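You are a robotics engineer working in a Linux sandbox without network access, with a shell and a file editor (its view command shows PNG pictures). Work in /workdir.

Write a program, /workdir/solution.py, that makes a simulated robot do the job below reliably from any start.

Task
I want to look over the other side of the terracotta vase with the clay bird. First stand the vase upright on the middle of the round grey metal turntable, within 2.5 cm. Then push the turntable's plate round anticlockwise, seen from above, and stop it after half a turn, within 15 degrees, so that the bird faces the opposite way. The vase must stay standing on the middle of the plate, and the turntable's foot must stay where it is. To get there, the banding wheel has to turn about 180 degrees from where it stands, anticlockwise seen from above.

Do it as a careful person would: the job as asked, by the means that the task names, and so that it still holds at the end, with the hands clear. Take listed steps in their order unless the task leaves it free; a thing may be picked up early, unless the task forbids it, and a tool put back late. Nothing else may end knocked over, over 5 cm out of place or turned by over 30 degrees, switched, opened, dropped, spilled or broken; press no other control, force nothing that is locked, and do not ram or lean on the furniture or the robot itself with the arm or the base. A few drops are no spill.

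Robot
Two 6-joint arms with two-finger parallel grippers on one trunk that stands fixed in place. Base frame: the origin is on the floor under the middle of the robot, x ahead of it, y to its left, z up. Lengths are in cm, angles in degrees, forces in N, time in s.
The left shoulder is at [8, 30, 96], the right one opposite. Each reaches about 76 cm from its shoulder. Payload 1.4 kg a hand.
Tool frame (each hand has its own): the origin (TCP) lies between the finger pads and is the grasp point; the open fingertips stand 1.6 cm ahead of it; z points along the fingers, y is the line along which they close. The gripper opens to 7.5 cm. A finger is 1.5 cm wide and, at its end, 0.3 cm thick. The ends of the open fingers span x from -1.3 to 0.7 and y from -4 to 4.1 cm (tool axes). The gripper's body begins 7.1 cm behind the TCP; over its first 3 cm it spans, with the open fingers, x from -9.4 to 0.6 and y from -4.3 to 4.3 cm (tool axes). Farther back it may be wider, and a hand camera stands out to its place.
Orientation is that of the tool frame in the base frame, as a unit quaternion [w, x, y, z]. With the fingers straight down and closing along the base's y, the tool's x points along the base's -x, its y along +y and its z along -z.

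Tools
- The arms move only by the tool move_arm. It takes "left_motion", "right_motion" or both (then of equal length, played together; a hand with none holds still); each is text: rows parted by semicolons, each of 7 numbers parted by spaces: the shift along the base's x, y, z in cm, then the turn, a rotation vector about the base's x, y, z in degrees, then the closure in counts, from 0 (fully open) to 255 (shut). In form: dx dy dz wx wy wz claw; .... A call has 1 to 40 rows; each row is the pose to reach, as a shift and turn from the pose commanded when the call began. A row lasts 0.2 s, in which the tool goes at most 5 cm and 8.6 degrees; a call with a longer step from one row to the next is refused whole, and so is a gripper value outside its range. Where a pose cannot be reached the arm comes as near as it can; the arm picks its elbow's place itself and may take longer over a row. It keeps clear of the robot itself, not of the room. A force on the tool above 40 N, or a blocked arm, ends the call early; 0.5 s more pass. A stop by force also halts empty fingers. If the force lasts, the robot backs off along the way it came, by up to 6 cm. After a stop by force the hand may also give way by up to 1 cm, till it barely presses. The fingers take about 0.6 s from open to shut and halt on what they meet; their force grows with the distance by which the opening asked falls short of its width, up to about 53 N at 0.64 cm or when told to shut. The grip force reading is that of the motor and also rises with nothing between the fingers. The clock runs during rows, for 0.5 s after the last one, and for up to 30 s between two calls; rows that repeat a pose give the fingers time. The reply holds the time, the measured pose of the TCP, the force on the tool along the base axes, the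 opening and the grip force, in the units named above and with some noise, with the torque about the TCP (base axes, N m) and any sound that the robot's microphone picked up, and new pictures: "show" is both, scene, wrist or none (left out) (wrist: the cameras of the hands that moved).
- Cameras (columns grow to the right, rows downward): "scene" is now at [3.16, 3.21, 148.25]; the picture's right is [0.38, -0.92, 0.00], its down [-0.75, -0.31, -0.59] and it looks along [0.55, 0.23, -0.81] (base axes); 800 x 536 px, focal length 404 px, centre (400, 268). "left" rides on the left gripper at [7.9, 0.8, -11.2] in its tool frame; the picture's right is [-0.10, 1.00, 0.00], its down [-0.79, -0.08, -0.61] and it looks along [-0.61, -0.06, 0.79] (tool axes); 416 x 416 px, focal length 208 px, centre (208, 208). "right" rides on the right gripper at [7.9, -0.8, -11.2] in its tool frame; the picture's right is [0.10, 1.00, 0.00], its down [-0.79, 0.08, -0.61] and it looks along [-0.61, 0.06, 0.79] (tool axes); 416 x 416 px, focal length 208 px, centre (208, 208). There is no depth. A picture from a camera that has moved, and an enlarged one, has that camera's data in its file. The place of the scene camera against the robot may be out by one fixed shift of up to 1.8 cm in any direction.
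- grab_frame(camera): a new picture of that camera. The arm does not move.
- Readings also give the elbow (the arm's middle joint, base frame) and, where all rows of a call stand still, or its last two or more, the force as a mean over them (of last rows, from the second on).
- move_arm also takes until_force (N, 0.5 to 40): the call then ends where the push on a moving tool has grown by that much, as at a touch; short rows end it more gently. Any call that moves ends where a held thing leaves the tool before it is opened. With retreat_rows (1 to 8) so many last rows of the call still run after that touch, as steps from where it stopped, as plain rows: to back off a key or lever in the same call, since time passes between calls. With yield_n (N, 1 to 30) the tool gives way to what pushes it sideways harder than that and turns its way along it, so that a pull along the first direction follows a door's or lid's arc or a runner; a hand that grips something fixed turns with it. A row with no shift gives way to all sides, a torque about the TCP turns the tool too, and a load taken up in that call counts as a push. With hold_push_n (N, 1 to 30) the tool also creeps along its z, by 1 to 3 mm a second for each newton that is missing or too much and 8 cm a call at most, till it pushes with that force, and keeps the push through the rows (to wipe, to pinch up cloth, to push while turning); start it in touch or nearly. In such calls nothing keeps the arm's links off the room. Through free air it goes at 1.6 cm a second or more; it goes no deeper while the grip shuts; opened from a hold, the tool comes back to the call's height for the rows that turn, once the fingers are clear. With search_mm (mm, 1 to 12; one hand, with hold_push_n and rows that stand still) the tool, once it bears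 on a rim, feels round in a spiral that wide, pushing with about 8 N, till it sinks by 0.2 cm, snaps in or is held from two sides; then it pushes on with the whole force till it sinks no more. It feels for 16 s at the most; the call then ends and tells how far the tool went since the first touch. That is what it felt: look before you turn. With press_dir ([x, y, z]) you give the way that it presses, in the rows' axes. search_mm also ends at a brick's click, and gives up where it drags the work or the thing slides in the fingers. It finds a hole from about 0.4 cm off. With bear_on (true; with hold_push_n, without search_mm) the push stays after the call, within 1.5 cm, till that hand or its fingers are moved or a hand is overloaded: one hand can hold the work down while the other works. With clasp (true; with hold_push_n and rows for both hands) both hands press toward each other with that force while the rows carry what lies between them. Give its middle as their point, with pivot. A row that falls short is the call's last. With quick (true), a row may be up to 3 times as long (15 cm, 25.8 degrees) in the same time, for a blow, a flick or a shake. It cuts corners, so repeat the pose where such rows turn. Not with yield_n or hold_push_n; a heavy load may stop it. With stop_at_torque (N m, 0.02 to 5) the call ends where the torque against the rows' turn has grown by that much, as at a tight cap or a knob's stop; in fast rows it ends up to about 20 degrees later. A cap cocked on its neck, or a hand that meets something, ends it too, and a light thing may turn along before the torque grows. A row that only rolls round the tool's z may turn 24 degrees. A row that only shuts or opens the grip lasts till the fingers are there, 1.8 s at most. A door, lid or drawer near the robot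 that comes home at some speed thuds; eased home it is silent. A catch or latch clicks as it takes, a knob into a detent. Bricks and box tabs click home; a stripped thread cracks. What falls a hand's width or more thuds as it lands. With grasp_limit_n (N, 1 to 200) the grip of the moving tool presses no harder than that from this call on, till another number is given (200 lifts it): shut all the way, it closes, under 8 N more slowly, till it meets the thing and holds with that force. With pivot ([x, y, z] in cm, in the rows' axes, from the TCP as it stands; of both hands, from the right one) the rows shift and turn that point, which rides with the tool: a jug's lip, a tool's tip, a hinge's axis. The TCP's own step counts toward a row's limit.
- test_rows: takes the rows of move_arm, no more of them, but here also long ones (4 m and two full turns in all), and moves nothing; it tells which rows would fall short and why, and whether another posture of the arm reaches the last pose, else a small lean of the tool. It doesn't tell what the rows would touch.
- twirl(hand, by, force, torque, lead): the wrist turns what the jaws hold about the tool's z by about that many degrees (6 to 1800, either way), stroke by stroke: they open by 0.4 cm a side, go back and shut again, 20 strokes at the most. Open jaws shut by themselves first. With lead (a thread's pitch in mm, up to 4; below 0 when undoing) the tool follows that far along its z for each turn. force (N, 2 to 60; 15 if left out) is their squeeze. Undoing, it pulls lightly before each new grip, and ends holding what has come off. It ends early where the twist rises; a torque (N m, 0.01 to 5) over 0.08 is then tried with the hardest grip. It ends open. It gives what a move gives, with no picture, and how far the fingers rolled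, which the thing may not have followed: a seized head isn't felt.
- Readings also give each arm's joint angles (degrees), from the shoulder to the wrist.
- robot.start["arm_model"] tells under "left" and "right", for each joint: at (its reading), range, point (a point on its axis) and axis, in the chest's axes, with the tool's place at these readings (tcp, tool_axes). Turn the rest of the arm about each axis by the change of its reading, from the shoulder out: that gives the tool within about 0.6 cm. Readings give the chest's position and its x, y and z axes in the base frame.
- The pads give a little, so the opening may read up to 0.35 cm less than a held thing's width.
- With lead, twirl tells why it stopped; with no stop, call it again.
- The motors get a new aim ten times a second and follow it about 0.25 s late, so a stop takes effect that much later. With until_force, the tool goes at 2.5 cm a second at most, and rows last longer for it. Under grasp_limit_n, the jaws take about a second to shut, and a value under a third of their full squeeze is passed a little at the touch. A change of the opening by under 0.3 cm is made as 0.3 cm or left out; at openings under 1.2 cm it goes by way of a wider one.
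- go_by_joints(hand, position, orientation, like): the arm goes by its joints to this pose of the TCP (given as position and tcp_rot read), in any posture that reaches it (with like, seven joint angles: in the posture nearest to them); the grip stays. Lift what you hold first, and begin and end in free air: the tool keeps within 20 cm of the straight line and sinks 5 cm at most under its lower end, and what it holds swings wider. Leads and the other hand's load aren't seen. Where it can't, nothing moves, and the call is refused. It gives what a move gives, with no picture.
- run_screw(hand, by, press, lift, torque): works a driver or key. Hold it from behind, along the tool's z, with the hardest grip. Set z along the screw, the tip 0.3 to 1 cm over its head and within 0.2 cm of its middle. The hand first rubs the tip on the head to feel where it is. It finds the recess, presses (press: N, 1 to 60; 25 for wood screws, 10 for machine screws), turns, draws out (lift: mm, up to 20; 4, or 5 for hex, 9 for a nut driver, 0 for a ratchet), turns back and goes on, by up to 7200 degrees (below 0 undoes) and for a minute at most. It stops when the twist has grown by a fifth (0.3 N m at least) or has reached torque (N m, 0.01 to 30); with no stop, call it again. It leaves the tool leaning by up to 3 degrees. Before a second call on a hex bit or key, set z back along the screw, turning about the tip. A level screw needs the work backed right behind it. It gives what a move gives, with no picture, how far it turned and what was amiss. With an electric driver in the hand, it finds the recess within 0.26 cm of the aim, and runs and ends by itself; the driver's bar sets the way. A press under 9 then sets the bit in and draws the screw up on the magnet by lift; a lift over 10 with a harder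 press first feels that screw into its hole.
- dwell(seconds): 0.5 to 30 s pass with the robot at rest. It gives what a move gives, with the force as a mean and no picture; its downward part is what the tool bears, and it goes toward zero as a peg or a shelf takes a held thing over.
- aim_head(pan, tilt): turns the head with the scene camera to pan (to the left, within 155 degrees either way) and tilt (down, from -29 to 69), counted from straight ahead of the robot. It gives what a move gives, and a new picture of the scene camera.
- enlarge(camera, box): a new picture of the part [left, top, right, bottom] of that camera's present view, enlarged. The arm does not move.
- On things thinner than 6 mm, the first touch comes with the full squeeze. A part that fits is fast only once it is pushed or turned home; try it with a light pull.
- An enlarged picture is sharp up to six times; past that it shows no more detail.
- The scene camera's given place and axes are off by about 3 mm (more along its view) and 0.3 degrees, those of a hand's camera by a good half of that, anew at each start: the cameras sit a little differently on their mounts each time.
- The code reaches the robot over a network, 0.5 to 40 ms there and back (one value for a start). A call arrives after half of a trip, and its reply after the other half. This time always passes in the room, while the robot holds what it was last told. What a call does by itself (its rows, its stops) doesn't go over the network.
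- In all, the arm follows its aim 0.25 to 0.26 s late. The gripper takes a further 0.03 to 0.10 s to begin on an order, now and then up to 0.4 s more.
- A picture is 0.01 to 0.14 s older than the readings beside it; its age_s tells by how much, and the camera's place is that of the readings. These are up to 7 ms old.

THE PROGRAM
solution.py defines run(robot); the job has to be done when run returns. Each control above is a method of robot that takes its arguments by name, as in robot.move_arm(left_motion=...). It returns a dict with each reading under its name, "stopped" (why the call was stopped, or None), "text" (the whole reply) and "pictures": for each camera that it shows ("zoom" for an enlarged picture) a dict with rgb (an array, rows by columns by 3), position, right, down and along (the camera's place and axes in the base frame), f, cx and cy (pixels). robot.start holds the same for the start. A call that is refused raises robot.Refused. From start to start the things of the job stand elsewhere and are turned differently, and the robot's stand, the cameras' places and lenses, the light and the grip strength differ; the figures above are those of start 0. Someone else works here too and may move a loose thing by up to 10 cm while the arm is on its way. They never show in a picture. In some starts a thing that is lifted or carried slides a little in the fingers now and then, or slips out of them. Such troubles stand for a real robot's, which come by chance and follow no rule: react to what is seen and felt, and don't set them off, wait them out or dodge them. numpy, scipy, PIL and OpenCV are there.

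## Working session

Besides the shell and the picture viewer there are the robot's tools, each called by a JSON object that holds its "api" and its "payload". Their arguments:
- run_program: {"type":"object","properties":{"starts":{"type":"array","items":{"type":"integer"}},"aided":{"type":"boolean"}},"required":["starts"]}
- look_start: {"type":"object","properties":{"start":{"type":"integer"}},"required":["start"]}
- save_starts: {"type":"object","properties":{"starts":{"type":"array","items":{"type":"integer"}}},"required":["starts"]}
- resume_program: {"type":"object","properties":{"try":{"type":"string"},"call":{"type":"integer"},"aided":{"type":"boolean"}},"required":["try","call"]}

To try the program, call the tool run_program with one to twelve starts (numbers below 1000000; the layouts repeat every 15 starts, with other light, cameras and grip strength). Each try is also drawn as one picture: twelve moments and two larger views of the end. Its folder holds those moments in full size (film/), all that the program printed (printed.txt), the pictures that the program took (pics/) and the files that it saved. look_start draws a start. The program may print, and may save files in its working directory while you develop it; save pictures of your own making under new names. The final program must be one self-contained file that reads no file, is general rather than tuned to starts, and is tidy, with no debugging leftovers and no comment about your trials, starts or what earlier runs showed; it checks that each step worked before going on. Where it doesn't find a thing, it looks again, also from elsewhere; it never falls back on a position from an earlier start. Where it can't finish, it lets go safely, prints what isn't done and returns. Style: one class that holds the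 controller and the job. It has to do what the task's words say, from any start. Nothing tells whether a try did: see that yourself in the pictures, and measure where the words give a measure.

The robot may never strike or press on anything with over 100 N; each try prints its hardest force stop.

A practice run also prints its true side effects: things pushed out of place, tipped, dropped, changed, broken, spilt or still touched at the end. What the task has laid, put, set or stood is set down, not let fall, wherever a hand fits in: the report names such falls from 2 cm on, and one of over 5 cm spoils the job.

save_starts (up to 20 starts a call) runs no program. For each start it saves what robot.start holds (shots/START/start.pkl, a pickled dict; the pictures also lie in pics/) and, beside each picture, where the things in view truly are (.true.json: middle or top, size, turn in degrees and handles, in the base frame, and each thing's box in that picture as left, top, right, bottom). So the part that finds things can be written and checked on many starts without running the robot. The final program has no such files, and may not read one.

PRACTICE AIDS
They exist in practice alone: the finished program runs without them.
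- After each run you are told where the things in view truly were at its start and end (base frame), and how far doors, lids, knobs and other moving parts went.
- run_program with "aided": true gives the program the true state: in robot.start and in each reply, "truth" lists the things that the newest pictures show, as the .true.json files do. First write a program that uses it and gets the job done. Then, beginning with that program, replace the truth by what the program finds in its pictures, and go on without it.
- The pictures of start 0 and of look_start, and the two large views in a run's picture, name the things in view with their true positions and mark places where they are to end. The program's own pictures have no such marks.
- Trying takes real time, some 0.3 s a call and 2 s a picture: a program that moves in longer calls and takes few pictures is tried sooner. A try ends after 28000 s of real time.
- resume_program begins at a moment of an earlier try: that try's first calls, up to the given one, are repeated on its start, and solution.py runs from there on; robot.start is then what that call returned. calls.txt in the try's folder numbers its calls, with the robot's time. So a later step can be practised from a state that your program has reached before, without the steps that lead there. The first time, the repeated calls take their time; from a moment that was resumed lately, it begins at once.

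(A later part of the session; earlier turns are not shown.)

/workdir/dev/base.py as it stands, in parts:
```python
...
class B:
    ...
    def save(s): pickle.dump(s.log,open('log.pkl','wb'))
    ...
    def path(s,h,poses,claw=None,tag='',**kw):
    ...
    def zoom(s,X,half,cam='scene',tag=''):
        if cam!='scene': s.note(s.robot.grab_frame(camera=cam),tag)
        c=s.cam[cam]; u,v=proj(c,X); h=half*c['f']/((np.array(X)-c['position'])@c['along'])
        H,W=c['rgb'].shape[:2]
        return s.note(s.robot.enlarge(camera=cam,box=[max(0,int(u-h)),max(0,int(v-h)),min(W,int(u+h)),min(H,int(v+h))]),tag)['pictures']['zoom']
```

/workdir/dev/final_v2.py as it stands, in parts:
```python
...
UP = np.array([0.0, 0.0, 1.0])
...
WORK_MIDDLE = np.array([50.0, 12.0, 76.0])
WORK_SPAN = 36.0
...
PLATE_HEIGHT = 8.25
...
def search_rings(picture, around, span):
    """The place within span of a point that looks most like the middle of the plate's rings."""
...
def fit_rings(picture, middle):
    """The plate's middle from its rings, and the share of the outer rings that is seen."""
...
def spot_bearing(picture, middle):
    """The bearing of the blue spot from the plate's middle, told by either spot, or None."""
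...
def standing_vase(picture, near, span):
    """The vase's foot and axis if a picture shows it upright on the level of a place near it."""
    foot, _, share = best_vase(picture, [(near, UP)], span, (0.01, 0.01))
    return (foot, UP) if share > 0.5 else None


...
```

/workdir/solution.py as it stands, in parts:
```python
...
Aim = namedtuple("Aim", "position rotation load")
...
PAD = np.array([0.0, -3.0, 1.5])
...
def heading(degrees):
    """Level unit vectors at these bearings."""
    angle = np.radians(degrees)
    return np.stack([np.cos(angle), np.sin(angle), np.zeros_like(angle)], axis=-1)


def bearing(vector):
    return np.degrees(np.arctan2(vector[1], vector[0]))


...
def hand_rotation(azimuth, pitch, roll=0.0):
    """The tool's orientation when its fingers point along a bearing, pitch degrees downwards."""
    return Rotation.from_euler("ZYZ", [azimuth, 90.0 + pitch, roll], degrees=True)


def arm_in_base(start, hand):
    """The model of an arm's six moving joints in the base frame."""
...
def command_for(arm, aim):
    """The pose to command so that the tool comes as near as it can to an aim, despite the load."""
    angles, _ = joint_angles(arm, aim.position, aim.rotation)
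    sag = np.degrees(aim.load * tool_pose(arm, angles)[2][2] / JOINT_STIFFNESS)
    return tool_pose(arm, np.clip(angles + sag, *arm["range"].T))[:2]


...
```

{"api": "run_program", "payload": {"starts": [113,114,115,116,117,118,119,120,121,122,123,124]}}

```text
start 113: the program ran to its end; ended at 135 s after 89 calls; force stops 0; side effects: none; picture: runs/031_start113/film.png
truly, at the start (base frame, cm): bird vase middle [49.0, 20.0, 84.0], turned 121.0 degrees; banding wheel plate top [49.3, -1.7, 83.6], turned -43.0 degrees; banding wheel middle [49.3, -1.7, 82.9], turned to -0.0 degrees (shut 0.0, open 360.0); clay ball middle [35.9, 35.8, 76.5]; banding wheel stand middle [49.3, -1.7, 78.2], turned -43.0 degrees; clay tub lid middle [55.4, 58.6, 80.5], turned -33.0 degrees; clay tub middle [55.4, 58.6, 77.9], turned -33.0 degrees; round rolling board middle [70.5, 14.8, 75.6], turned -43.0 degrees; right table drawer middle [72.5, -20.9, 66.9], slid to 0.0 (shut 0.0, open 25.0); kingfisher sketch middle [75.1, 48.9, 75.4], its own corners [[62.8, 45.3, 75.3], [74.4, 36.1, 75.4], [87.5, 52.5, 75.3], [75.9, 61.7, 75.4]], 100% lying open; small round clay cutter middle [10.8, 59.4, 76.3], turned -43.0 degrees
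truly, at the end (base frame, cm): bird vase middle [48.9, -2.0, 92.3], turned -59.0 degrees; banding wheel middle [49.3, -1.7, 82.9], turned to 180.9 degrees (shut 0.0, open 360.0); clay ball middle [35.9, 35.8, 76.5]; clay tub lid middle [55.4, 58.6, 80.5], turned -33.0 degrees; fan rotor middle [38.3, 78.4, 101.8], turned to 0.0 degrees (shut 0.0, open 180.0); clay tub middle [55.4, 58.6, 77.9], turned -33.0 degrees; small round clay cutter middle [10.8, 59.4, 76.3], turned -43.0 degrees; left table drawer middle [21.6, 27.2, 66.9], slid to 0.0 (shut 0.0, open 25.0); desk fan speed dial middle [37.4, 75.7, 80.1], turned to 0.0 degrees (shut 0.0, open 120.0); banding wheel stand middle [49.3, -1.7, 78.2], turned -43.0 degrees; large round clay cutter middle [16.6, 69.2, 76.3], turned -43.0 degrees; desk fan middle [39.7, 82.3, 95.3], turned -19.0 degrees
truly, parts that move: banding wheel turns from 0 (shut) to 360 (open) degrees: -0 at the start, -4.1 to 182.5 on the way, 180.9 at the end; right table drawer slides from 0 (shut) to 250 (open) mm: 0 at the start, 0 to 0 on the way, 0 at the end; fan rotor turns from 0 (shut) to 180 (open) degrees: 0 at the start, 0 to 0 on the way, 0 at the end; desk fan speed dial turns from 0 (shut) to 120 (open) degrees: 0 at the start, 0 to 0 on the way, 0 at the end; left table drawer slides from 0 (shut) to 250 (open) mm: 0 at the start, 0 to 0 on the way, 0 at the end
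Done: the vase stands on the plate, turned by 180 degrees.

start 114: the program ran to its end; ended at 134 s after 89 calls; force stops 0; side effects: none; picture: runs/031_start114/film.png
truly, at the start (base frame, cm): bird vase middle [60.4, 24.1, 84.8], turned 93.0 degrees; banding wheel plate top [51.9, -8.1, 84.3], turned -51.0 degrees; banding wheel middle [51.9, -8.1, 83.6], turned to -0.0 degrees (shut 0.0, open 360.0); clay ball middle [43.4, 30.8, 77.3]; banding wheel stand middle [51.9, -8.1, 78.9], turned -51.0 degrees; clay tub lid middle [65.7, 50.9, 81.2], turned -41.0 degrees; clay tub middle [65.7, 50.9, 78.7], turned -41.0 degrees; small round clay cutter middle [21.6, 57.5, 77.0], turned -51.0 degrees; large round clay cutter middle [28.5, 66.4, 77.0], turned -51.0 degrees; round rolling board middle [75.0, 5.5, 76.3], turned -51.0 degrees
truly, at the end (base frame, cm): bird vase middle [51.2, -8.3, 93.0], turned -87.0 degrees; banding wheel middle [51.9, -8.1, 83.6], turned to 179.0 degrees (shut 0.0, open 360.0); clay ball middle [43.4, 30.8, 77.3]; small round clay cutter middle [21.6, 57.5, 77.0], turned -51.0 degrees; fan rotor middle [51.3, 72.7, 102.6], turned to 0.0 degrees (shut 0.0, open 180.0); banding wheel stand middle [51.9, -8.1, 78.9], turned -51.0 degrees; large round clay cutter middle [28.5, 66.4, 77.0], turned -51.0 degrees; clay tub lid middle [65.7, 50.9, 81.2], turned -41.0 degrees; clay tub middle [65.7, 50.9, 78.7], turned -41.0 degrees; desk fan middle [53.2, 76.5, 96.0], turned -27.0 degrees
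truly, parts that move: banding wheel turns from 0 (shut) to 360 (open) degrees: -0 at the start, -2.1 to 179.3 on the way, 179 at the end; fan rotor turns from 0 (shut) to 180 (open) degrees: 0 at the start, 0 to 0 on the way, 0 at the end
Done: the vase stands on the plate, turned by 178 degrees.

start 115: the program ran to its end; ended at 177 s after 111 calls; force stops 0; side effects: none; picture: runs/031_start115/film.png
truly, at the start (base frame, cm): bird vase middle [42.5, 17.1, 84.9], turned 14.0 degrees; banding wheel plate top [46.4, -1.3, 84.4], turned -44.0 degrees; banding wheel middle [46.4, -1.3, 83.8], turned to -0.0 degrees (shut 0.0, open 360.0); clay ball middle [33.2, 36.2, 77.4]; banding wheel stand middle [46.4, -1.3, 79.1], turned -44.0 degrees; clay tub lid middle [52.8, 59.0, 81.3], turned -34.0 degrees; clay tub middle [52.8, 59.0, 78.8], turned -34.0 degrees; round rolling board middle [67.6, 15.0, 76.4], turned -44.0 degrees; right table drawer middle [69.4, -20.6, 67.8], slid to 0.0 (shut 0.0, open 25.0); kingfisher sketch middle [72.5, 49.1, 76.2], its own corners [[60.2, 45.6, 76.2], [71.7, 36.3, 76.3], [84.9, 52.7, 76.2], [73.3, 61.9, 76.2]], 100% lying open; small round clay cutter middle [8.3, 60.1, 77.2], turned -44.0 degrees
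truly, at the end (base frame, cm): bird vase middle [45.5, -1.3, 93.1], turned -79.0 degrees; banding wheel middle [46.4, -1.4, 83.8], turned to 184.5 degrees (shut 0.0, open 360.0); clay ball middle [33.2, 36.2, 77.4]; clay tub lid middle [52.8, 59.0, 81.3], turned -34.0 degrees; fan rotor middle [35.9, 78.8, 102.7], turned to 0.0 degrees (shut 0.0, open 180.0); clay tub middle [52.8, 59.0, 78.8], turned -34.0 degrees; banding wheel stand middle [46.4, -1.4, 79.1], turned -44.0 degrees; small round clay cutter middle [8.3, 60.1, 77.2], turned -44.0 degrees; left table drawer middle [18.8, 27.7, 67.8], slid to 0.0 (shut 0.0, open 25.0); large round clay cutter middle [14.1, 69.8, 77.2], turned -44.0 degrees
truly, parts that move: banding wheel turns from 0 (shut) to 360 (open) degrees: -0 at the start, -0 to 191.3 on the way, 184.5 at the end; right table drawer slides from 0 (shut) to 250 (open) mm: 0 at the start, 0 to 0 on the way, 0 at the end; fan rotor turns from 0 (shut) to 180 (open) degrees: 0 at the start, 0 to 0 on the way, 0 at the end; desk fan speed dial turns from 0 (shut) to 120 (open) degrees: 0 at the start, 0 to 0 on the way, 0 at the end; left table drawer slides from 0 (shut) to 250 (open) mm: 0 at the start, 0 to 0 on the way, 0 at the end
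Setback: stopped in row 9 (left hand): the held thing left the tool; the commanded pose is now the measured one.
Done: the vase stands on the plate, turned by 184 degrees.

start 116: the program ran to its end; ended at 138 s after 93 calls; force stops 0; side effects: none; picture: runs/031_start116/film.png
truly, at the start (base frame, cm): bird vase middle [53.4, 15.2, 85.4], turned -61.0 degrees; banding wheel plate top [42.9, -10.1, 84.9], turned -51.0 degrees; banding wheel middle [42.9, -10.1, 84.3], turned to -0.0 degrees (shut 0.0, open 360.0); clay ball middle [34.6, 28.8, 77.9]; banding wheel stand middle [42.9, -10.1, 79.6], turned -51.0 degrees; clay tub lid middle [57.0, 48.8, 81.8], turned -41.0 degrees; clay tub middle [57.0, 48.8, 79.3], turned -41.0 degrees; right table drawer middle [63.3, -32.2, 68.3], slid to 0.0 (shut 0.0, open 25.0); needle tool middle [74.2, -16.3, 77.2], turned 45.0 degrees; kingfisher sketch middle [75.2, 36.6, 76.7], its own corners [[62.5, 34.6, 76.7], [72.8, 24.0, 76.8], [87.9, 38.5, 76.7], [77.7, 49.2, 76.7]], 100% lying open; small round clay cutter middle [12.9, 55.6, 77.7], turned -51.0 degrees; round rolling board middle [66.1, 3.4, 76.9], turned -51.0 degrees; rolled clay beak middle [64.3, 1.5, 77.4]; large round clay cutter middle [19.9, 64.5, 77.7], turned -51.0 degrees; talc bottle cap middle [75.7, -6.3, 86.0], turned -51.0 degrees; fine brush middle [80.5, -22.2, 77.8], turned 39.0 degrees
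truly, at the end (base frame, cm): bird vase middle [43.1, -9.6, 93.6], turned 120.0 degrees; banding wheel plate top [42.9, -10.1, 84.9], turned 132.0 degrees; banding wheel middle [42.9, -10.1, 84.3], turned to 183.2 degrees (shut 0.0, open 360.0); fan rotor middle [42.7, 70.7, 103.2], turned to 0.0 degrees (shut 0.0, open 180.0); clay ball middle [34.6, 28.8, 77.9]; banding wheel stand middle [42.9, -10.1, 79.6], turned -51.0 degrees; clay tub lid middle [57.0, 48.8, 81.8], turned -41.0 degrees; desk fan speed dial middle [41.4, 68.2, 81.4], turned to 0.0 degrees (shut 0.0, open 120.0); small round clay cutter middle [12.9, 55.6, 77.7], turned -51.0 degrees; clay tub middle [57.0, 48.8, 79.3], turned -41.0 degrees; large round clay cutter middle [19.9, 64.5, 77.7], turned -51.0 degrees; desk fan middle [44.6, 74.4, 96.6], turned -27.0 degrees; right table drawer middle [63.3, -32.2, 68.3], slid to 0.0 (shut 0.0, open 25.0)
truly, parts that move: banding wheel turns from 0 (shut) to 360 (open) degrees: -0 at the start, -6.3 to 184.2 on the way, 183.2 at the end; right table drawer slides from 0 (shut) to 250 (open) mm: 0 at the start, 0 to 0 on the way, 0 at the end; fan rotor turns from 0 (shut) to 180 (open) degrees: 0 at the start, 0 to 0 on the way, 0 at the end; desk fan speed dial turns from 0 (shut) to 120 (open) degrees: 0 at the start, 0 to 0 on the way, 0 at the end
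Done: the vase stands on the plate, turned by 182 degrees.

start 117: the program ran to its end; ended at 141 s after 98 calls; force stops 0; side effects: none; picture: runs/031_start117/film.png
truly, at the start (base frame, cm): bird vase middle [49.1, 27.7, 85.3], turned 23.0 degrees; banding wheel plate top [50.1, 1.6, 84.8], turned -44.0 degrees; banding wheel middle [50.1, 1.6, 84.2], turned to -0.0 degrees (shut 0.0, open 360.0); clay ball middle [37.1, 39.2, 77.8]; banding wheel stand middle [50.1, 1.6, 79.5], turned -44.0 degrees; small round clay cutter middle [12.3, 63.2, 77.6], turned -44.0 degrees; right table drawer middle [73.0, -17.9, 68.2], slid to 0.0 (shut 0.0, open 25.0); clay tub lid middle [56.9, 61.8, 81.7], turned -34.0 degrees; clay tub middle [56.9, 61.8, 79.2], turned -34.0 degrees; round rolling board middle [71.5, 17.8, 76.9], turned -44.0 degrees
truly, at the end (base frame, cm): bird vase middle [50.0, 2.1, 93.6], turned -156.0 degrees; banding wheel plate top [50.1, 1.6, 84.8], turned 140.0 degrees; banding wheel middle [50.1, 1.6, 84.2], turned to 184.3 degrees (shut 0.0, open 360.0); clay ball middle [37.1, 39.2, 77.8]; clay tub lid middle [56.9, 61.8, 81.7], turned -34.0 degrees; left table drawer middle [22.7, 30.8, 68.2], slid to 0.0 (shut 0.0, open 25.0); fan rotor middle [40.0, 81.8, 103.1], turned to 0.0 degrees (shut 0.0, open 180.0); small round clay cutter middle [12.3, 63.2, 77.6], turned -44.0 degrees; clay tub middle [56.9, 61.8, 79.2], turned -34.0 degrees; banding wheel stand middle [50.1, 1.6, 79.5], turned -44.0 degrees; large round clay cutter middle [18.1, 72.8, 77.6], turned -44.0 degrees
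truly, parts that move: banding wheel turns from 0 (shut) to 360 (open) degrees: -0 at the start, -0.6 to 187.4 on the way, 184.3 at the end; right table drawer slides from 0 (shut) to 250 (open) mm: 0 at the start, 0 to 0 on the way, 0 at the end; fan rotor turns from 0 (shut) to 180 (open) degrees: 0 at the start, 0 to 0 on the way, 0 at the end; left table drawer slides from 0 (shut) to 250 (open) mm: 0 at the start, 0 to 0 on the way, 0 at the end
Done: the vase stands on the plate, turned by 184 degrees.

start 118: the program ran to its end; ended at 170 s after 119 calls; force stops 0; side effects: none; picture: runs/031_start118/film.png
truly, at the start (base frame, cm): bird vase middle [57.3, 34.4, 85.7], turned 97.0 degrees; banding wheel plate top [46.1, -2.0, 85.2], turned -46.0 degrees; banding wheel middle [46.1, -2.0, 84.5], turned to -0.0 degrees (shut 0.0, open 360.0); clay ball middle [34.6, 36.1, 78.2]; desk fan speed dial middle [38.2, 75.9, 81.7], turned to 0.0 degrees (shut 0.0, open 120.0); clay tub lid middle [55.3, 57.9, 82.1], turned -36.0 degrees; large round clay cutter middle [17.1, 70.5, 78.0], turned -46.0 degrees; small round clay cutter middle [10.8, 61.1, 78.0], turned -46.0 degrees; clay tub middle [55.3, 57.9, 79.6], turned -36.0 degrees; desk fan middle [40.9, 82.4, 96.9], turned -22.0 degrees; fan rotor middle [39.3, 78.6, 103.5], turned to 0.0 degrees (shut 0.0, open 180.0); banding wheel stand middle [46.1, -2.0, 79.9], turned -46.0 degrees; right table drawer middle [68.2, -22.4, 68.5], slid to 0.0 (shut 0.0, open 25.0); needle tool middle [77.7, -5.6, 77.5], turned 50.0 degrees; kingfisher sketch middle [74.5, 47.2, 77.0], its own corners [[62.0, 44.2, 77.0], [73.1, 34.4, 77.0], [87.0, 50.2, 77.0], [75.9, 60.0, 77.0]], 100%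 lying open
truly, at the end (base frame, cm): bird vase middle [45.6, -2.1, 93.9], turned -81.0 degrees; banding wheel middle [46.1, -2.0, 84.5], turned to 181.0 degrees (shut 0.0, open 360.0); clay ball middle [34.6, 36.1, 78.2]; clay tub lid middle [55.3, 57.9, 82.1], turned -36.0 degrees; fan rotor middle [39.3, 78.6, 103.5], turned to 0.0 degrees (shut 0.0, open 180.0); clay tub middle [55.3, 57.9, 79.6], turned -36.0 degrees; banding wheel stand middle [46.1, -2.0, 79.9], turned -46.0 degrees; small round clay cutter middle [10.8, 61.1, 78.0], turned -46.0 degrees; large round clay cutter middle [17.1, 70.5, 78.0], turned -46.0 degrees
truly, parts that move: banding wheel turns from 0 (shut) to 360 (open) degrees: -0 at the start, -4.7 to 181.2 on the way, 181 at the end; desk fan speed dial turns from 0 (shut) to 120 (open) degrees: 0 at the start, 0 to 0 on the way, 0 at the end; fan rotor turns from 0 (shut) to 180 (open) degrees: 0 at the start, 0 to 0 on the way, 0 at the end; right table drawer slides from 0 (shut) to 250 (open) mm: 0 at the start, 0 to 0 on the way, 0 at the end
Setback: stopped in row 9 (left hand): the held thing left the tool; the commanded pose is now the measured one.
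Done: the vase stands on the plate, turned by 180 degrees.

start 119: the program ran to its end; ended at 202 s after 144 calls; force stops 0; side effects: none; picture: runs/031_start119/film.png
truly, at the start (base frame, cm): bird vase middle [61.6, 32.5, 84.1], turned 174.0 degrees; banding wheel plate top [47.9, -3.5, 83.6], turned -51.0 degrees; banding wheel middle [47.9, -3.5, 83.0], turned to -0.0 degrees (shut 0.0, open 360.0); clay ball middle [39.6, 35.4, 76.6]; banding wheel stand middle [47.9, -3.5, 78.3], turned -51.0 degrees; clay tub lid middle [62.0, 55.4, 80.5], turned -41.0 degrees; clay tub middle [62.0, 55.4, 78.0], turned -41.0 degrees; right table drawer middle [68.2, -25.7, 67.0], slid to 0.0 (shut 0.0, open 25.0); rolled clay beak middle [69.3, 8.1, 76.1]; round rolling board middle [71.1, 9.9, 75.7], turned -51.0 degrees; small round clay cutter middle [18.0, 62.3, 76.4], turned -51.0 degrees; needle tool middle [79.1, -9.8, 76.0], turned 45.0 degrees; kingfisher sketch middle [80.3, 43.1, 75.4], its own corners [[67.6, 41.2, 75.4], [77.8, 30.5, 75.5], [93.0, 45.1, 75.4], [82.7, 55.7, 75.4]], 100% lying open
truly, at the end (base frame, cm): bird vase middle [46.9, -3.7, 92.4], turned -10.0 degrees; banding wheel plate top [47.9, -3.5, 83.6], turned 132.0 degrees; banding wheel middle [47.9, -3.5, 83.0], turned to 182.8 degrees (shut 0.0, open 360.0); clay ball middle [39.6, 35.4, 76.6]; small round clay cutter middle [18.0, 62.3, 76.4], turned -51.0 degrees; fan rotor middle [47.8, 77.3, 101.9], turned to 0.0 degrees (shut 0.0, open 180.0); clay tub lid middle [62.0, 55.4, 80.5], turned -41.0 degrees; left table drawer middle [24.3, 28.8, 67.0], slid to 0.0 (shut 0.0, open 25.0); banding wheel stand middle [47.9, -3.5, 78.3], turned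 -51.0 degrees; clay tub middle [62.0, 55.4, 78.0], turned -41.0 degrees; large round clay cutter middle [25.0, 71.1, 76.4], turned -51.0 degrees
truly, parts that move: banding wheel turns from 0 (shut) to 360 (open) degrees: -0 at the start, -3.6 to 185 on the way, 182.8 at the end; right table drawer slides from 0 (shut) to 250 (open) mm: 0 at the start, 0 to 0 on the way, 0 at the end; fan rotor turns from 0 (shut) to 180 (open) degrees: 0 at the start, 0 to 0 on the way, 0 at the end; left table drawer slides from 0 (shut) to 250 (open) mm: 0 at the start, 0 to 0 on the way, 0 at the end
Setback: stopped in row 10 (left hand): the held thing left the tool; the commanded pose is now the measured one.
Setback: stopped in row 8 (left hand): the held thing left the tool; the commanded pose is now the measured one.
Done: the vase stands on the plate, turned by 182 degrees.

start 120: the program ran to its end; ended at 134 s after 86 calls; force stops 0; side effects: none; picture: runs/031_start120/film.png
truly, at the start (base frame, cm): bird vase middle [49.1, 28.3, 85.5], turned 146.0 degrees; banding wheel plate top [46.8, -1.1, 85.0], turned -51.0 degrees; banding wheel middle [46.8, -1.1, 84.4], turned to -0.0 degrees (shut 0.0, open 360.0); clay ball middle [38.2, 37.7, 78.0]; banding wheel stand middle [46.8, -1.1, 79.7], turned -51.0 degrees; right table drawer middle [67.3, -23.1, 68.4], slid to 0.0 (shut 0.0, open 25.0); clay tub lid middle [60.5, 57.9, 81.9], turned -41.0 degrees; clay tub middle [60.5, 57.9, 79.4], turned -41.0 degrees; rolled clay beak middle [68.1, 10.6, 77.5]; needle tool middle [78.1, -7.1, 77.3], turned 45.0 degrees; round rolling board middle [69.9, 12.5, 77.0], turned -51.0 degrees
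truly, at the end (base frame, cm): bird vase middle [46.4, -1.5, 93.7], turned -35.0 degrees; banding wheel plate top [46.8, -1.1, 85.0], turned 128.0 degrees; banding wheel middle [46.8, -1.1, 84.4], turned to 178.3 degrees (shut 0.0, open 360.0); clay ball middle [38.2, 37.7, 78.0]; clay tub lid middle [60.5, 57.9, 81.9], turned -41.0 degrees; small round clay cutter middle [16.4, 64.4, 77.8], turned -51.0 degrees; clay tub middle [60.5, 57.9, 79.4], turned -41.0 degrees; fan rotor middle [46.0, 79.7, 103.3], turned to 0.0 degrees (shut 0.0, open 180.0); banding wheel stand middle [46.8, -1.1, 79.7], turned -51.0 degrees; large round clay cutter middle [23.3, 73.3, 77.8], turned -51.0 degrees
truly, parts that move: banding wheel turns from 0 (shut) to 360 (open) degrees: -0 at the start, -2.3 to 178.3 on the way, 178.3 at the end; right table drawer slides from 0 (shut) to 250 (open) mm: 0 at the start, 0 to 0 on the way, 0 at the end; fan rotor turns from 0 (shut) to 180 (open) degrees: 0 at the start, 0 to 0 on the way, 0 at the end
Done: the vase stands on the plate, turned by 178 degrees.

start 121: the program ran to its end; ended at 187 s after 141 calls; force stops 0; side effects: none; picture: runs/031_start121/film.png
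truly, at the start (base frame, cm): bird vase middle [55.4, 35.8, 85.0], turned 166.0 degrees; banding wheel plate top [49.5, -1.8, 84.5], turned -44.0 degrees; banding wheel middle [49.5, -1.8, 83.9], turned to -0.0 degrees (shut 0.0, open 360.0); clay ball middle [36.4, 35.8, 77.5]; desk fan speed dial middle [38.2, 75.7, 81.0], turned to 0.0 degrees (shut 0.0, open 120.0); large round clay cutter middle [17.4, 69.4, 77.3], turned -44.0 degrees; small round clay cutter middle [11.5, 59.7, 77.3], turned -44.0 degrees; clay tub lid middle [56.1, 58.4, 81.4], turned -34.0 degrees; clay tub middle [56.1, 58.4, 78.9], turned -34.0 degrees; fan rotor middle [39.2, 78.4, 102.8], turned to 0.0 degrees (shut 0.0, open 180.0); desk fan middle [40.6, 82.3, 96.3], turned -20.0 degrees; banding wheel stand middle [49.5, -1.8, 79.2], turned -44.0 degrees; right table drawer middle [72.4, -21.2, 67.9], slid to 0.0 (shut 0.0, open 25.0)
truly, at the end (base frame, cm): bird vase middle [49.0, -2.0, 93.3], turned -12.0 degrees; banding wheel plate top [49.5, -1.8, 84.5], turned 135.0 degrees; banding wheel middle [49.5, -1.8, 83.9], turned to 178.7 degrees (shut 0.0, open 360.0); clay ball middle [36.4, 35.8, 77.5]; fan rotor middle [39.2, 78.4, 102.8], turned to 0.0 degrees (shut 0.0, open 180.0); clay tub lid middle [56.1, 58.4, 81.4], turned -34.0 degrees; small round clay cutter middle [11.5, 59.7, 77.3], turned -44.0 degrees; clay tub middle [56.1, 58.4, 78.9], turned -34.0 degrees; banding wheel stand middle [49.5, -1.8, 79.2], turned -44.0 degrees; large round clay cutter middle [17.4, 69.4, 77.3], turned -44.0 degrees; left table drawer middle [22.0, 27.3, 67.9], slid to 0.0 (shut 0.0, open 25.0)
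truly, parts that move: banding wheel turns from 0 (shut) to 360 (open) degrees: -0 at the start, -6.4 to 178.7 on the way, 178.7 at the end; desk fan speed dial turns from 0 (shut) to 120 (open) degrees: 0 at the start, 0 to 0 on the way, 0 at the end; fan rotor turns from 0 (shut) to 180 (open) degrees: 0 at the start, 0 to 0 on the way, 0 at the end; right table drawer slides from 0 (shut) to 250 (open) mm: 0 at the start, 0 to 0 on the way, 0 at the end; left table drawer slides from 0 (shut) to 250 (open) mm: 0 at the start, 0 to 0 on the way, 0 at the end
Done: the vase stands on the plate, turned by 178 degrees.

start 122: the program ran to its end; ended at 138 s after 94 calls; force stops 0; side effects: none; picture: runs/031_start122/film.png
truly, at the start (base frame, cm): bird vase middle [50.1, 31.1, 83.8], turned -58.0 degrees; banding wheel plate top [52.3, -0.3, 83.3], turned -43.0 degrees; banding wheel middle [52.3, -0.3, 82.7], turned to -0.0 degrees (shut 0.0, open 360.0); clay ball middle [38.6, 37.1, 76.3]; small round clay cutter middle [13.4, 60.7, 76.1], turned -43.0 degrees; desk fan speed dial middle [39.9, 77.0, 79.8], turned to 0.0 degrees (shut 0.0, open 120.0); clay tub lid middle [58.0, 60.0, 80.2], turned -33.0 degrees; clay tub middle [58.0, 60.0, 77.7], turned -33.0 degrees; fan rotor middle [40.8, 79.7, 101.6], turned to 0.0 degrees (shut 0.0, open 180.0); desk fan middle [42.2, 83.7, 95.0], turned -19.0 degrees; banding wheel stand middle [52.3, -0.3, 78.0], turned -43.0 degrees; right table drawer middle [75.5, -19.4, 66.7], slid to 0.0 (shut 0.0, open 25.0)
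truly, at the end (base frame, cm): bird vase middle [53.3, -0.5, 92.0], turned 120.0 degrees; banding wheel plate top [52.3, -0.3, 83.3], turned 139.0 degrees; banding wheel middle [52.3, -0.3, 82.7], turned to 182.3 degrees (shut 0.0, open 360.0); clay ball middle [38.6, 37.1, 76.3]; fan rotor middle [40.8, 79.7, 101.6], turned to 0.0 degrees (shut 0.0, open 180.0); small round clay cutter middle [13.4, 60.7, 76.1], turned -43.0 degrees; clay tub lid middle [58.0, 60.0, 80.2], turned -33.0 degrees; clay tub middle [58.0, 60.0, 77.7], turned -33.0 degrees; left table drawer middle [24.4, 28.4, 66.7], slid to 0.0 (shut 0.0, open 25.0); large round clay cutter middle [19.1, 70.4, 76.1], turned -43.0 degrees; banding wheel stand middle [52.3, -0.3, 78.0], turned -43.0 degrees
truly, parts that move: banding wheel turns from 0 (shut) to 360 (open) degrees: -0 at the start, -0 to 182.3 on the way, 182.3 at the end; desk fan speed dial turns from 0 (shut) to 120 (open) degrees: 0 at the start, 0 to 0 on the way, 0 at the end; fan rotor turns from 0 (shut) to 180 (open) degrees: 0 at the start, 0 to 0 on the way, 0 at the end; right table drawer slides from 0 (shut) to 250 (open) mm: 0 at the start, 0 to 0 on the way, 0 at the end; left table drawer slides from 0 (shut) to 250 (open) mm: 0 at the start, 0 to 0 on the way, 0 at the end
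Done: the vase stands on the plate, turned by 182 degrees.

start 123: the program ran to its end; ended at 135 s after 83 calls; force stops 0; side effects: none; picture: runs/031_start123/film.png
truly, at the start (base frame, cm): bird vase middle [53.6, 31.3, 85.5], turned 138.0 degrees; banding wheel plate top [46.7, -1.4, 85.1], turned -46.0 degrees; banding wheel middle [46.7, -1.4, 84.4], turned to -0.0 degrees (shut 0.0, open 360.0); clay ball middle [35.0, 36.6, 78.0]; clay tub lid middle [55.6, 58.5, 82.0], turned -36.0 degrees; desk fan speed dial middle [38.4, 76.4, 81.6], turned to 0.0 degrees (shut 0.0, open 120.0); small round clay cutter middle [11.1, 61.5, 77.8], turned -46.0 degrees; large round clay cutter middle [17.3, 70.9, 77.8], turned -46.0 degrees; clay tub middle [55.6, 58.5, 79.4], turned -36.0 degrees; fan rotor middle [39.5, 79.1, 103.3], turned to 0.0 degrees (shut 0.0, open 180.0); desk fan middle [41.0, 82.9, 96.8], turned -22.0 degrees; banding wheel stand middle [46.7, -1.4, 79.7], turned -46.0 degrees; right table drawer middle [68.9, -21.7, 68.4], slid to 0.0 (shut 0.0, open 25.0); kingfisher sketch middle [74.9, 47.9, 76.9], its own corners [[62.4, 44.8, 76.8], [73.5, 35.1, 76.9], [87.3, 50.9, 76.8], [76.2, 60.7, 76.9]], 100% lying open
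truly, at the end (base frame, cm): bird vase middle [46.0, -1.8, 93.8], turned -42.0 degrees; banding wheel middle [46.7, -1.4, 84.4], turned to 180.1 degrees (shut 0.0, open 360.0); clay ball middle [35.0, 36.6, 78.0]; clay tub lid middle [55.6, 58.5, 82.0], turned -36.0 degrees; fan rotor middle [39.5, 79.1, 103.3], turned to 0.0 degrees (shut 0.0, open 180.0); clay tub middle [55.6, 58.5, 79.4], turned -36.0 degrees; small round clay cutter middle [11.1, 61.5, 77.8], turned -46.0 degrees; banding wheel stand middle [46.7, -1.4, 79.7], turned -46.0 degrees; large round clay cutter middle [17.3, 70.9, 77.8], turned -46.0 degrees
truly, parts that move: banding wheel turns from 0 (shut) to 360 (open) degrees: -0 at the start, -5.4 to 181.1 on the way, 180.1 at the end; desk fan speed dial turns from 0 (shut) to 120 (open) degrees: 0 at the start, 0 to 0 on the way, 0 at the end; fan rotor turns from 0 (shut) to 180 (open) degrees: 0 at the start, 0 to 0 on the way, 0 at the end; right table drawer slides from 0 (shut) to 250 (open) mm: 0 at the start, 0 to 0 on the way, 0 at the end
Done: the vase stands on the plate, turned by 179 degrees.

start 124: the program ran to its end; ended at 134 s after 87 calls; force stops 0; side effects: none; picture: runs/031_start124/film.png
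truly, at the start (base frame, cm): bird vase middle [40.4, 24.7, 84.3], turned 133.0 degrees; banding wheel plate top [40.6, -7.6, 83.9], turned -51.0 degrees; banding wheel middle [40.6, -7.6, 83.2], turned to -0.0 degrees (shut 0.0, open 360.0); clay ball middle [32.1, 31.3, 76.8]; clay tub lid middle [54.4, 51.4, 80.7], turned -41.0 degrees; clay tub middle [54.4, 51.4, 78.2], turned -41.0 degrees; banding wheel stand middle [40.6, -7.6, 78.5], turned -51.0 degrees; kingfisher sketch middle [72.7, 39.2, 75.7], its own corners [[60.0, 37.2, 75.6], [70.3, 26.6, 75.7], [85.4, 41.2, 75.6], [75.1, 51.9, 75.7]], 100% lying open; round rolling board middle [63.7, 6.0, 75.9], turned -51.0 degrees; rolled clay beak middle [61.9, 4.1, 76.3]; needle tool middle [71.8, -13.7, 76.2], turned 45.0 degrees; ball stylus middle [85.0, 13.1, 76.1], turned -58.0 degrees; talc bottle cap middle [73.3, -3.6, 85.0], turned -51.0 degrees; fine brush middle [78.2, -19.5, 76.7], turned 39.0 degrees; talc bottle middle [73.3, -3.6, 80.5], turned -51.0 degrees; modelling stick middle [88.1, 17.1, 76.1], turned -46.0 degrees
truly, at the end (base frame, cm): bird vase middle [40.1, -7.3, 92.6], turned -49.0 degrees; banding wheel plate top [40.6, -7.6, 83.9], turned 128.0 degrees; banding wheel middle [40.6, -7.6, 83.2], turned to 178.4 degrees (shut 0.0, open 360.0); clay ball middle [32.1, 31.3, 76.8]; fan rotor middle [40.0, 73.2, 102.1], turned to 0.0 degrees (shut 0.0, open 180.0); banding wheel stand middle [40.6, -7.6, 78.5], turned -51.0 degrees; clay tub lid middle [54.4, 51.4, 80.7], turned -41.0 degrees; clay tub middle [54.4, 51.4, 78.2], turned -41.0 degrees; desk fan speed dial middle [38.7, 70.7, 80.3], turned to 0.0 degrees (shut 0.0, open 120.0); small round clay cutter middle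 [10.3, 58.0, 76.6], turned -51.0 degrees; desk fan middle [41.9, 77.0, 95.6], turned -27.0 degrees; large round clay cutter middle [17.3, 66.9, 76.6], turned -51.0 degrees; right table drawer middle [61.0, -29.6, 67.2], slid to 0.0 (shut 0.0, open 25.0)
truly, parts that move: banding wheel turns from 0 (shut) to 360 (open) degrees: -0 at the start, -2.3 to 182.7 on the way, 178.4 at the end; fan rotor turns from 0 (shut) to 180 (open) degrees: 0 at the start, 0 to 0 on the way, 0 at the end; desk fan speed dial turns from 0 (shut) to 120 (open) degrees: 0 at the start, 0 to 0 on the way, 0 at the end; right table drawer slides from 0 (shut) to 250 (open) mm: 0 at the start, 0 to 0 on the way, 0 at the end
Done: the vase stands on the plate, turned by 178 degrees.
```

View /workdir/runs/031_start115/film.png

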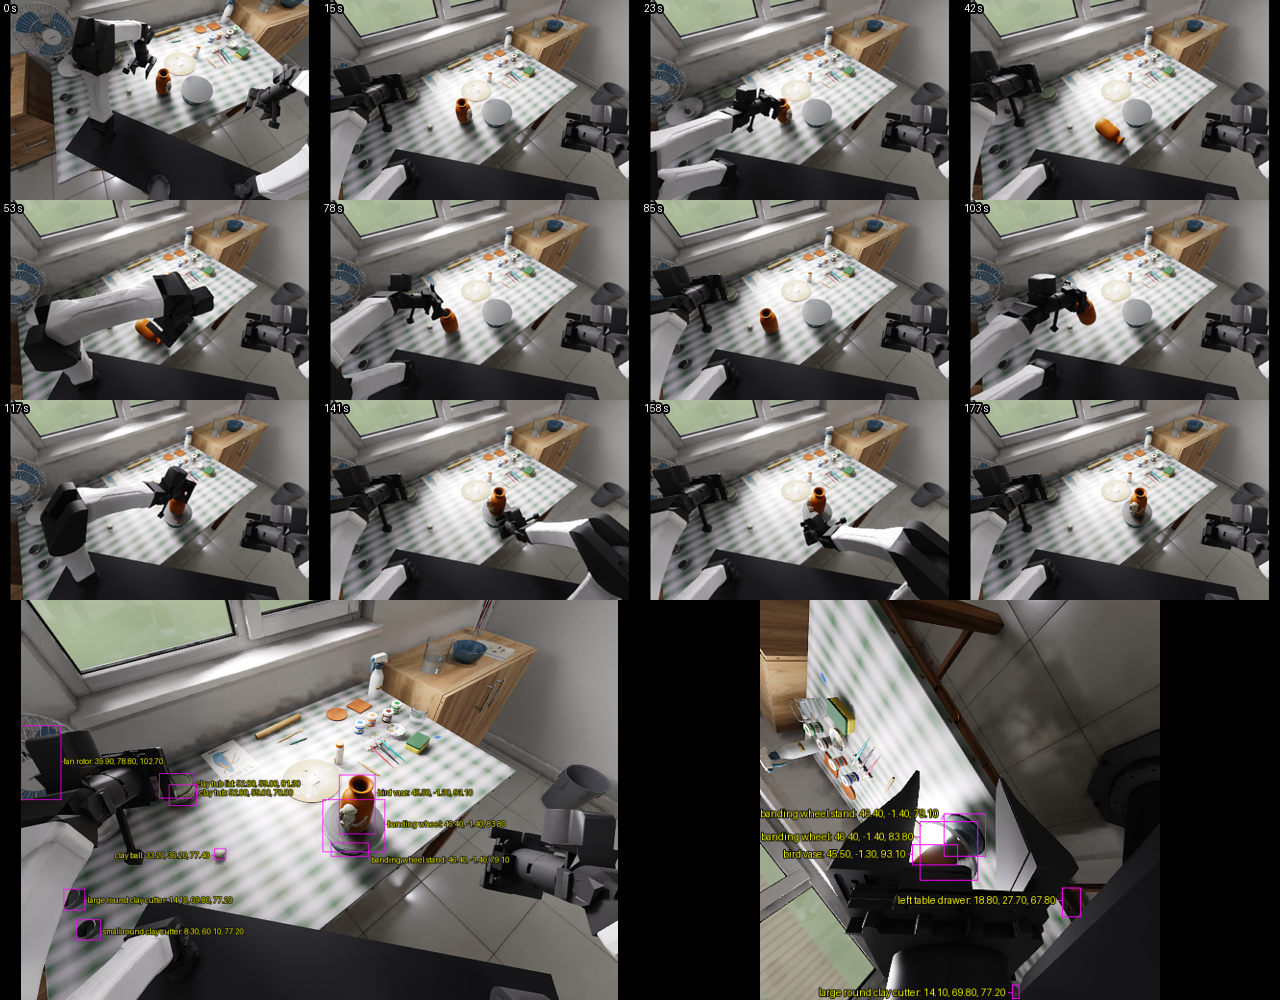

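```bash
cd /workdir && cat > /tmp/m.py <<'EOF'
import sys,glob
from PIL import Image,ImageDraw
fs=sorted(glob.glob(sys.argv[1]+'/pics/*zoom.png'))[:int(sys.argv[3])]
W=250;H=168;n=6
im=Image.new('RGB',(W*n,H*((len(fs)+n-1)//n)))
for i,f in enumerate(fs):
    t=Image.open(f).resize((W,H)); ImageDraw.Draw(t).text((2,2),f[-12:-9],fill='yellow'); im.paste(t,(i%n*W,i//n*H))
im.save(sys.argv[2])
EOF
python /tmp/m.py runs/031_start121 /tmp/m121.png 30; python /tmp/m.py runs/031_start115 /tmp/m115.png 18
```

```text
(no output)
```

View /tmp/m121.png

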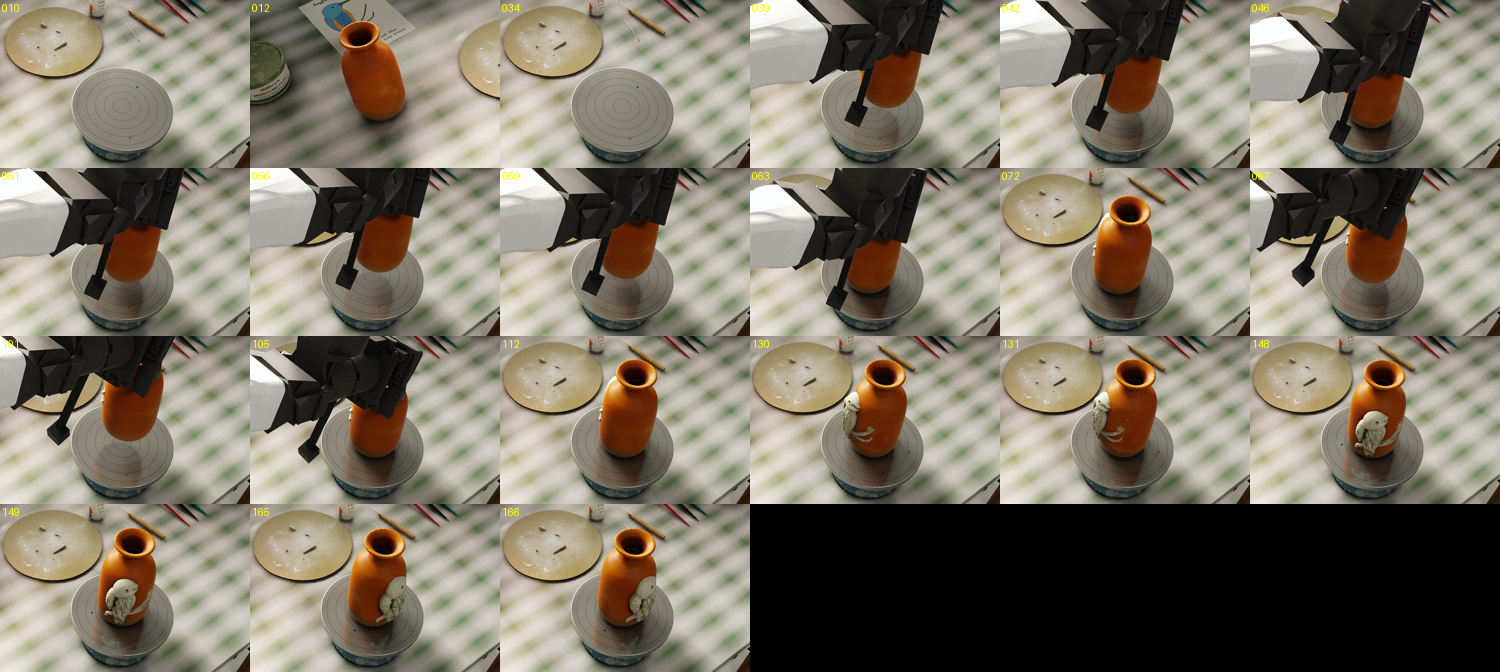

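View /tmp/m115.png

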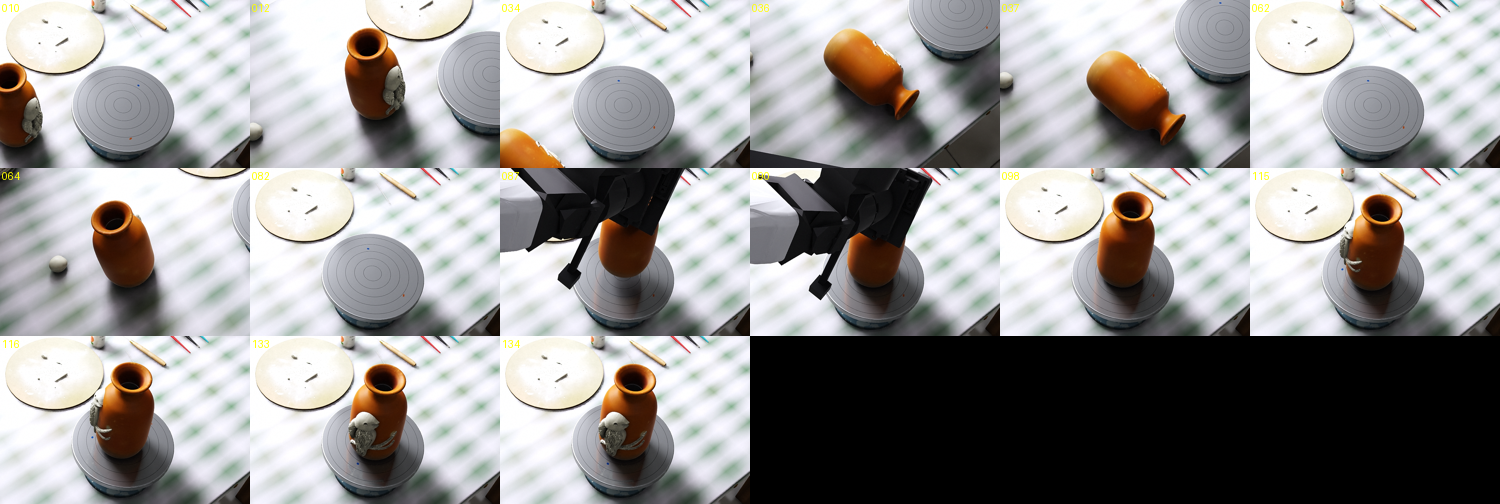

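```bash
cd /workdir && cat > dev/spots.py <<'EOF'
import json,glob,sys,re,numpy as np
from PIL import Image
from multiprocessing import Pool
sys.path.insert(0,'/workdir/dev')
from final_v2 import *
def load(f):
    p={k:np.array(v) if isinstance(v,list) else v for k,v in json.load(open(f[:-3]+'json')).items()}
    p['rgb']=np.array(Image.open(f).convert('RGB')); return p
def one(d):
    plate=search_rings(load(sorted(glob.glob(d+'/pics/*scene.png'))[1]),WORK_MIDDLE+PLATE_HEIGHT*UP,WORK_SPAN); z=None; o=[d[5:]]
    for f in sorted(glob.glob(d+'/pics/*zoom.png')):
        p=load(f); m,s=fit_rings(p,search_rings(p,plate,3.0))
        if s<0.38: continue
        plate=m; b=spot_bearing(p,m)
        if b is None: continue
        z=b if z is None else z
        o.append('%s:%d%s'%(f[-12:-9],(b-z+120)%360-120,'V' if standing_vase(p,m,3.0) else ''))
    return ' '.join(o)
if __name__=='__main__': print(*Pool().map(one,sys.argv[1:]),sep='\n')
EOF
python dev/spots.py runs/031* runs/027_start1{06,11}
```

```text
031_start113 010:0 036:0 041:0 045:0 052:0V 070:67V 071:67V 089:135V 090:135V 108:180V 109:180V
031_start114 010:0 034:0 039:0 043:-1 053:-1V 070:70V 071:70V 089:138V 090:138V 108:178V 109:178V
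031_start115 010:0 034:41 037:40 062:41 082:41 087:41 090:41V 098:41V 115:117V 116:117V 133:184V 134:184V
031_start116 010:0 041:0 046:0 050:1 057:1V 075:69V 076:69V 094:137V 095:137V 112:182V 113:182V
031_start117 010:0 038:0 044:0 047:0 051:2 062:2V 080:68V 081:68V 099:134V 100:134V 117:183V 118:183V
031_start118 010:0 040:0 064:0 070:0 073:0 076:0 080:0 087:0V 105:73V 106:73V 124:144V 125:144V 141:180V 142:180V
031_start119 010:0 041:0 070:0 099:0 104:0 107:1 111:1 118:1V 135:77V 136:77V 152:151V 153:151V 169:182V 170:182V
031_start120 010:0 030:0 035:0 038:0 042:0 049:0V 067:68V 068:68V 086:135V 087:135V 104:178V 105:178V
031_start121 010:0 034:0 039:0 042:0 046:0 051:-1 056:0 059:-1 063:-5 072:-5V 097:-4 101:-4 105:-4V 112:-4V 130:65V 131:65V 148:132V 149:132V 165:178V 166:178V
031_start122 010:0 038:0 043:0 046:0 050:2 057:2V 075:70V 076:70V 094:139V 095:139V 113:182V 114:182V
031_start123 010:0 029:0 035:0 039:0 046:0V 064:69V 065:69V 083:136V 084:137V 101:179V 102:179V
031_start124 010:0 034:0 039:0 043:0 050:0V 068:64V 069:64V 087:128V 088:128V 106:177V 107:178V
027_start106 010:0 038:0 044:0 047:0 051:0 056:-1 061:-1 064:-1 068:-2 075:-2V 094:78V 095:78V 113:152V 114:152V 131:182V 132:182V
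027_start111 010:0 036:0 060:0 065:0 068:0 072:-1 079:-1V 097:68V 098:67V 116:133V 117:133V 133:180V 134:180V
```

```bash
cd /workdir && diff -q solution.py dev/final_v2.py; python - <<'EOF'
import glob,re,numpy as np
np.set_printoptions(precision=2,suppress=True)
M=[]
for f in sorted(glob.glob('runs/0[12]*/log.txt')):
    m=[np.array(x.split(),float) for x in re.findall(r'middle \[([^\]]*)\]',open(f).read())]
    if m: M.append(np.median(m,axis=0))
M=np.array(M); print(len(M),M.mean(0),M.std(0),M.min(0),M.max(0))
import pickle,sys
sys.path.insert(0,'dev')
from final_v2 import *
arm=arm_in_base(pickle.load(open('shots/14/start.pkl','rb')),'right')
for plate in ([46,-1,84.],[41,-8,84.],[52,0,84.]):
    plate=np.array(plate); near=bearing(arm['point'][0]-plate); rot=hand_rotation(near+180,55,-90); p=plate+7.5*heading(near)-rot.apply(PAD)
    q,r=command_for(arm,Aim(p,rot,-3.0)); print(q+r.apply(PAD)-p-rot.apply(PAD))
EOF
sed -n 48,56p runs/031_start115/calls.txt | tr '\n' ';'; sed -n 26,32p runs/031_start115/calls.txt | tr '\n' ';'; ls runs/031_start115/pics/*right.png
```

```text
23 [ 0.05  0.73 -0.49] [0.9  1.15 1.3 ] [-1.45 -1.34 -3.21] [1.82 2.91 1.47]
[-1.13 -0.79 -1.59]
[-1.1  -0.71 -1.35]
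[-1.22 -0.74 -1.8 ]
48 78.1 s move_arm;49 79.7 s move_arm;50 83.5 s move_arm;51 83.5 s enlarge;52 84.8 s aim_head;53 84.9 s enlarge;54 87.6 s move_arm;55 89.4 s move_arm;56 89.4 s grab_frame;26 41.5 s move_arm;27 42.9 s move_arm;28 42.9 s enlarge;29 44.2 s aim_head;30 44.3 s enlarge;31 45.3 s enlarge;32 52.5 s move_arm;runs/031_start115/pics/000_right.png
runs/031_start115/pics/101_right.png
runs/031_start115/pics/119_right.png
```

```bash
cd /workdir && python - <<'EOF'
import glob
from PIL import Image
fs=[sorted(glob.glob(d+'/pics/*right.png'))[1] for d in sorted(glob.glob('runs/031*'))[:6]]
im=Image.new('RGB',(416*3,416*2))
for i,f in enumerate(fs): im.paste(Image.open(f),(i%3*416,i//3*416))
im.save('/tmp/r6.png')
EOF
```

```text
(no output)
```

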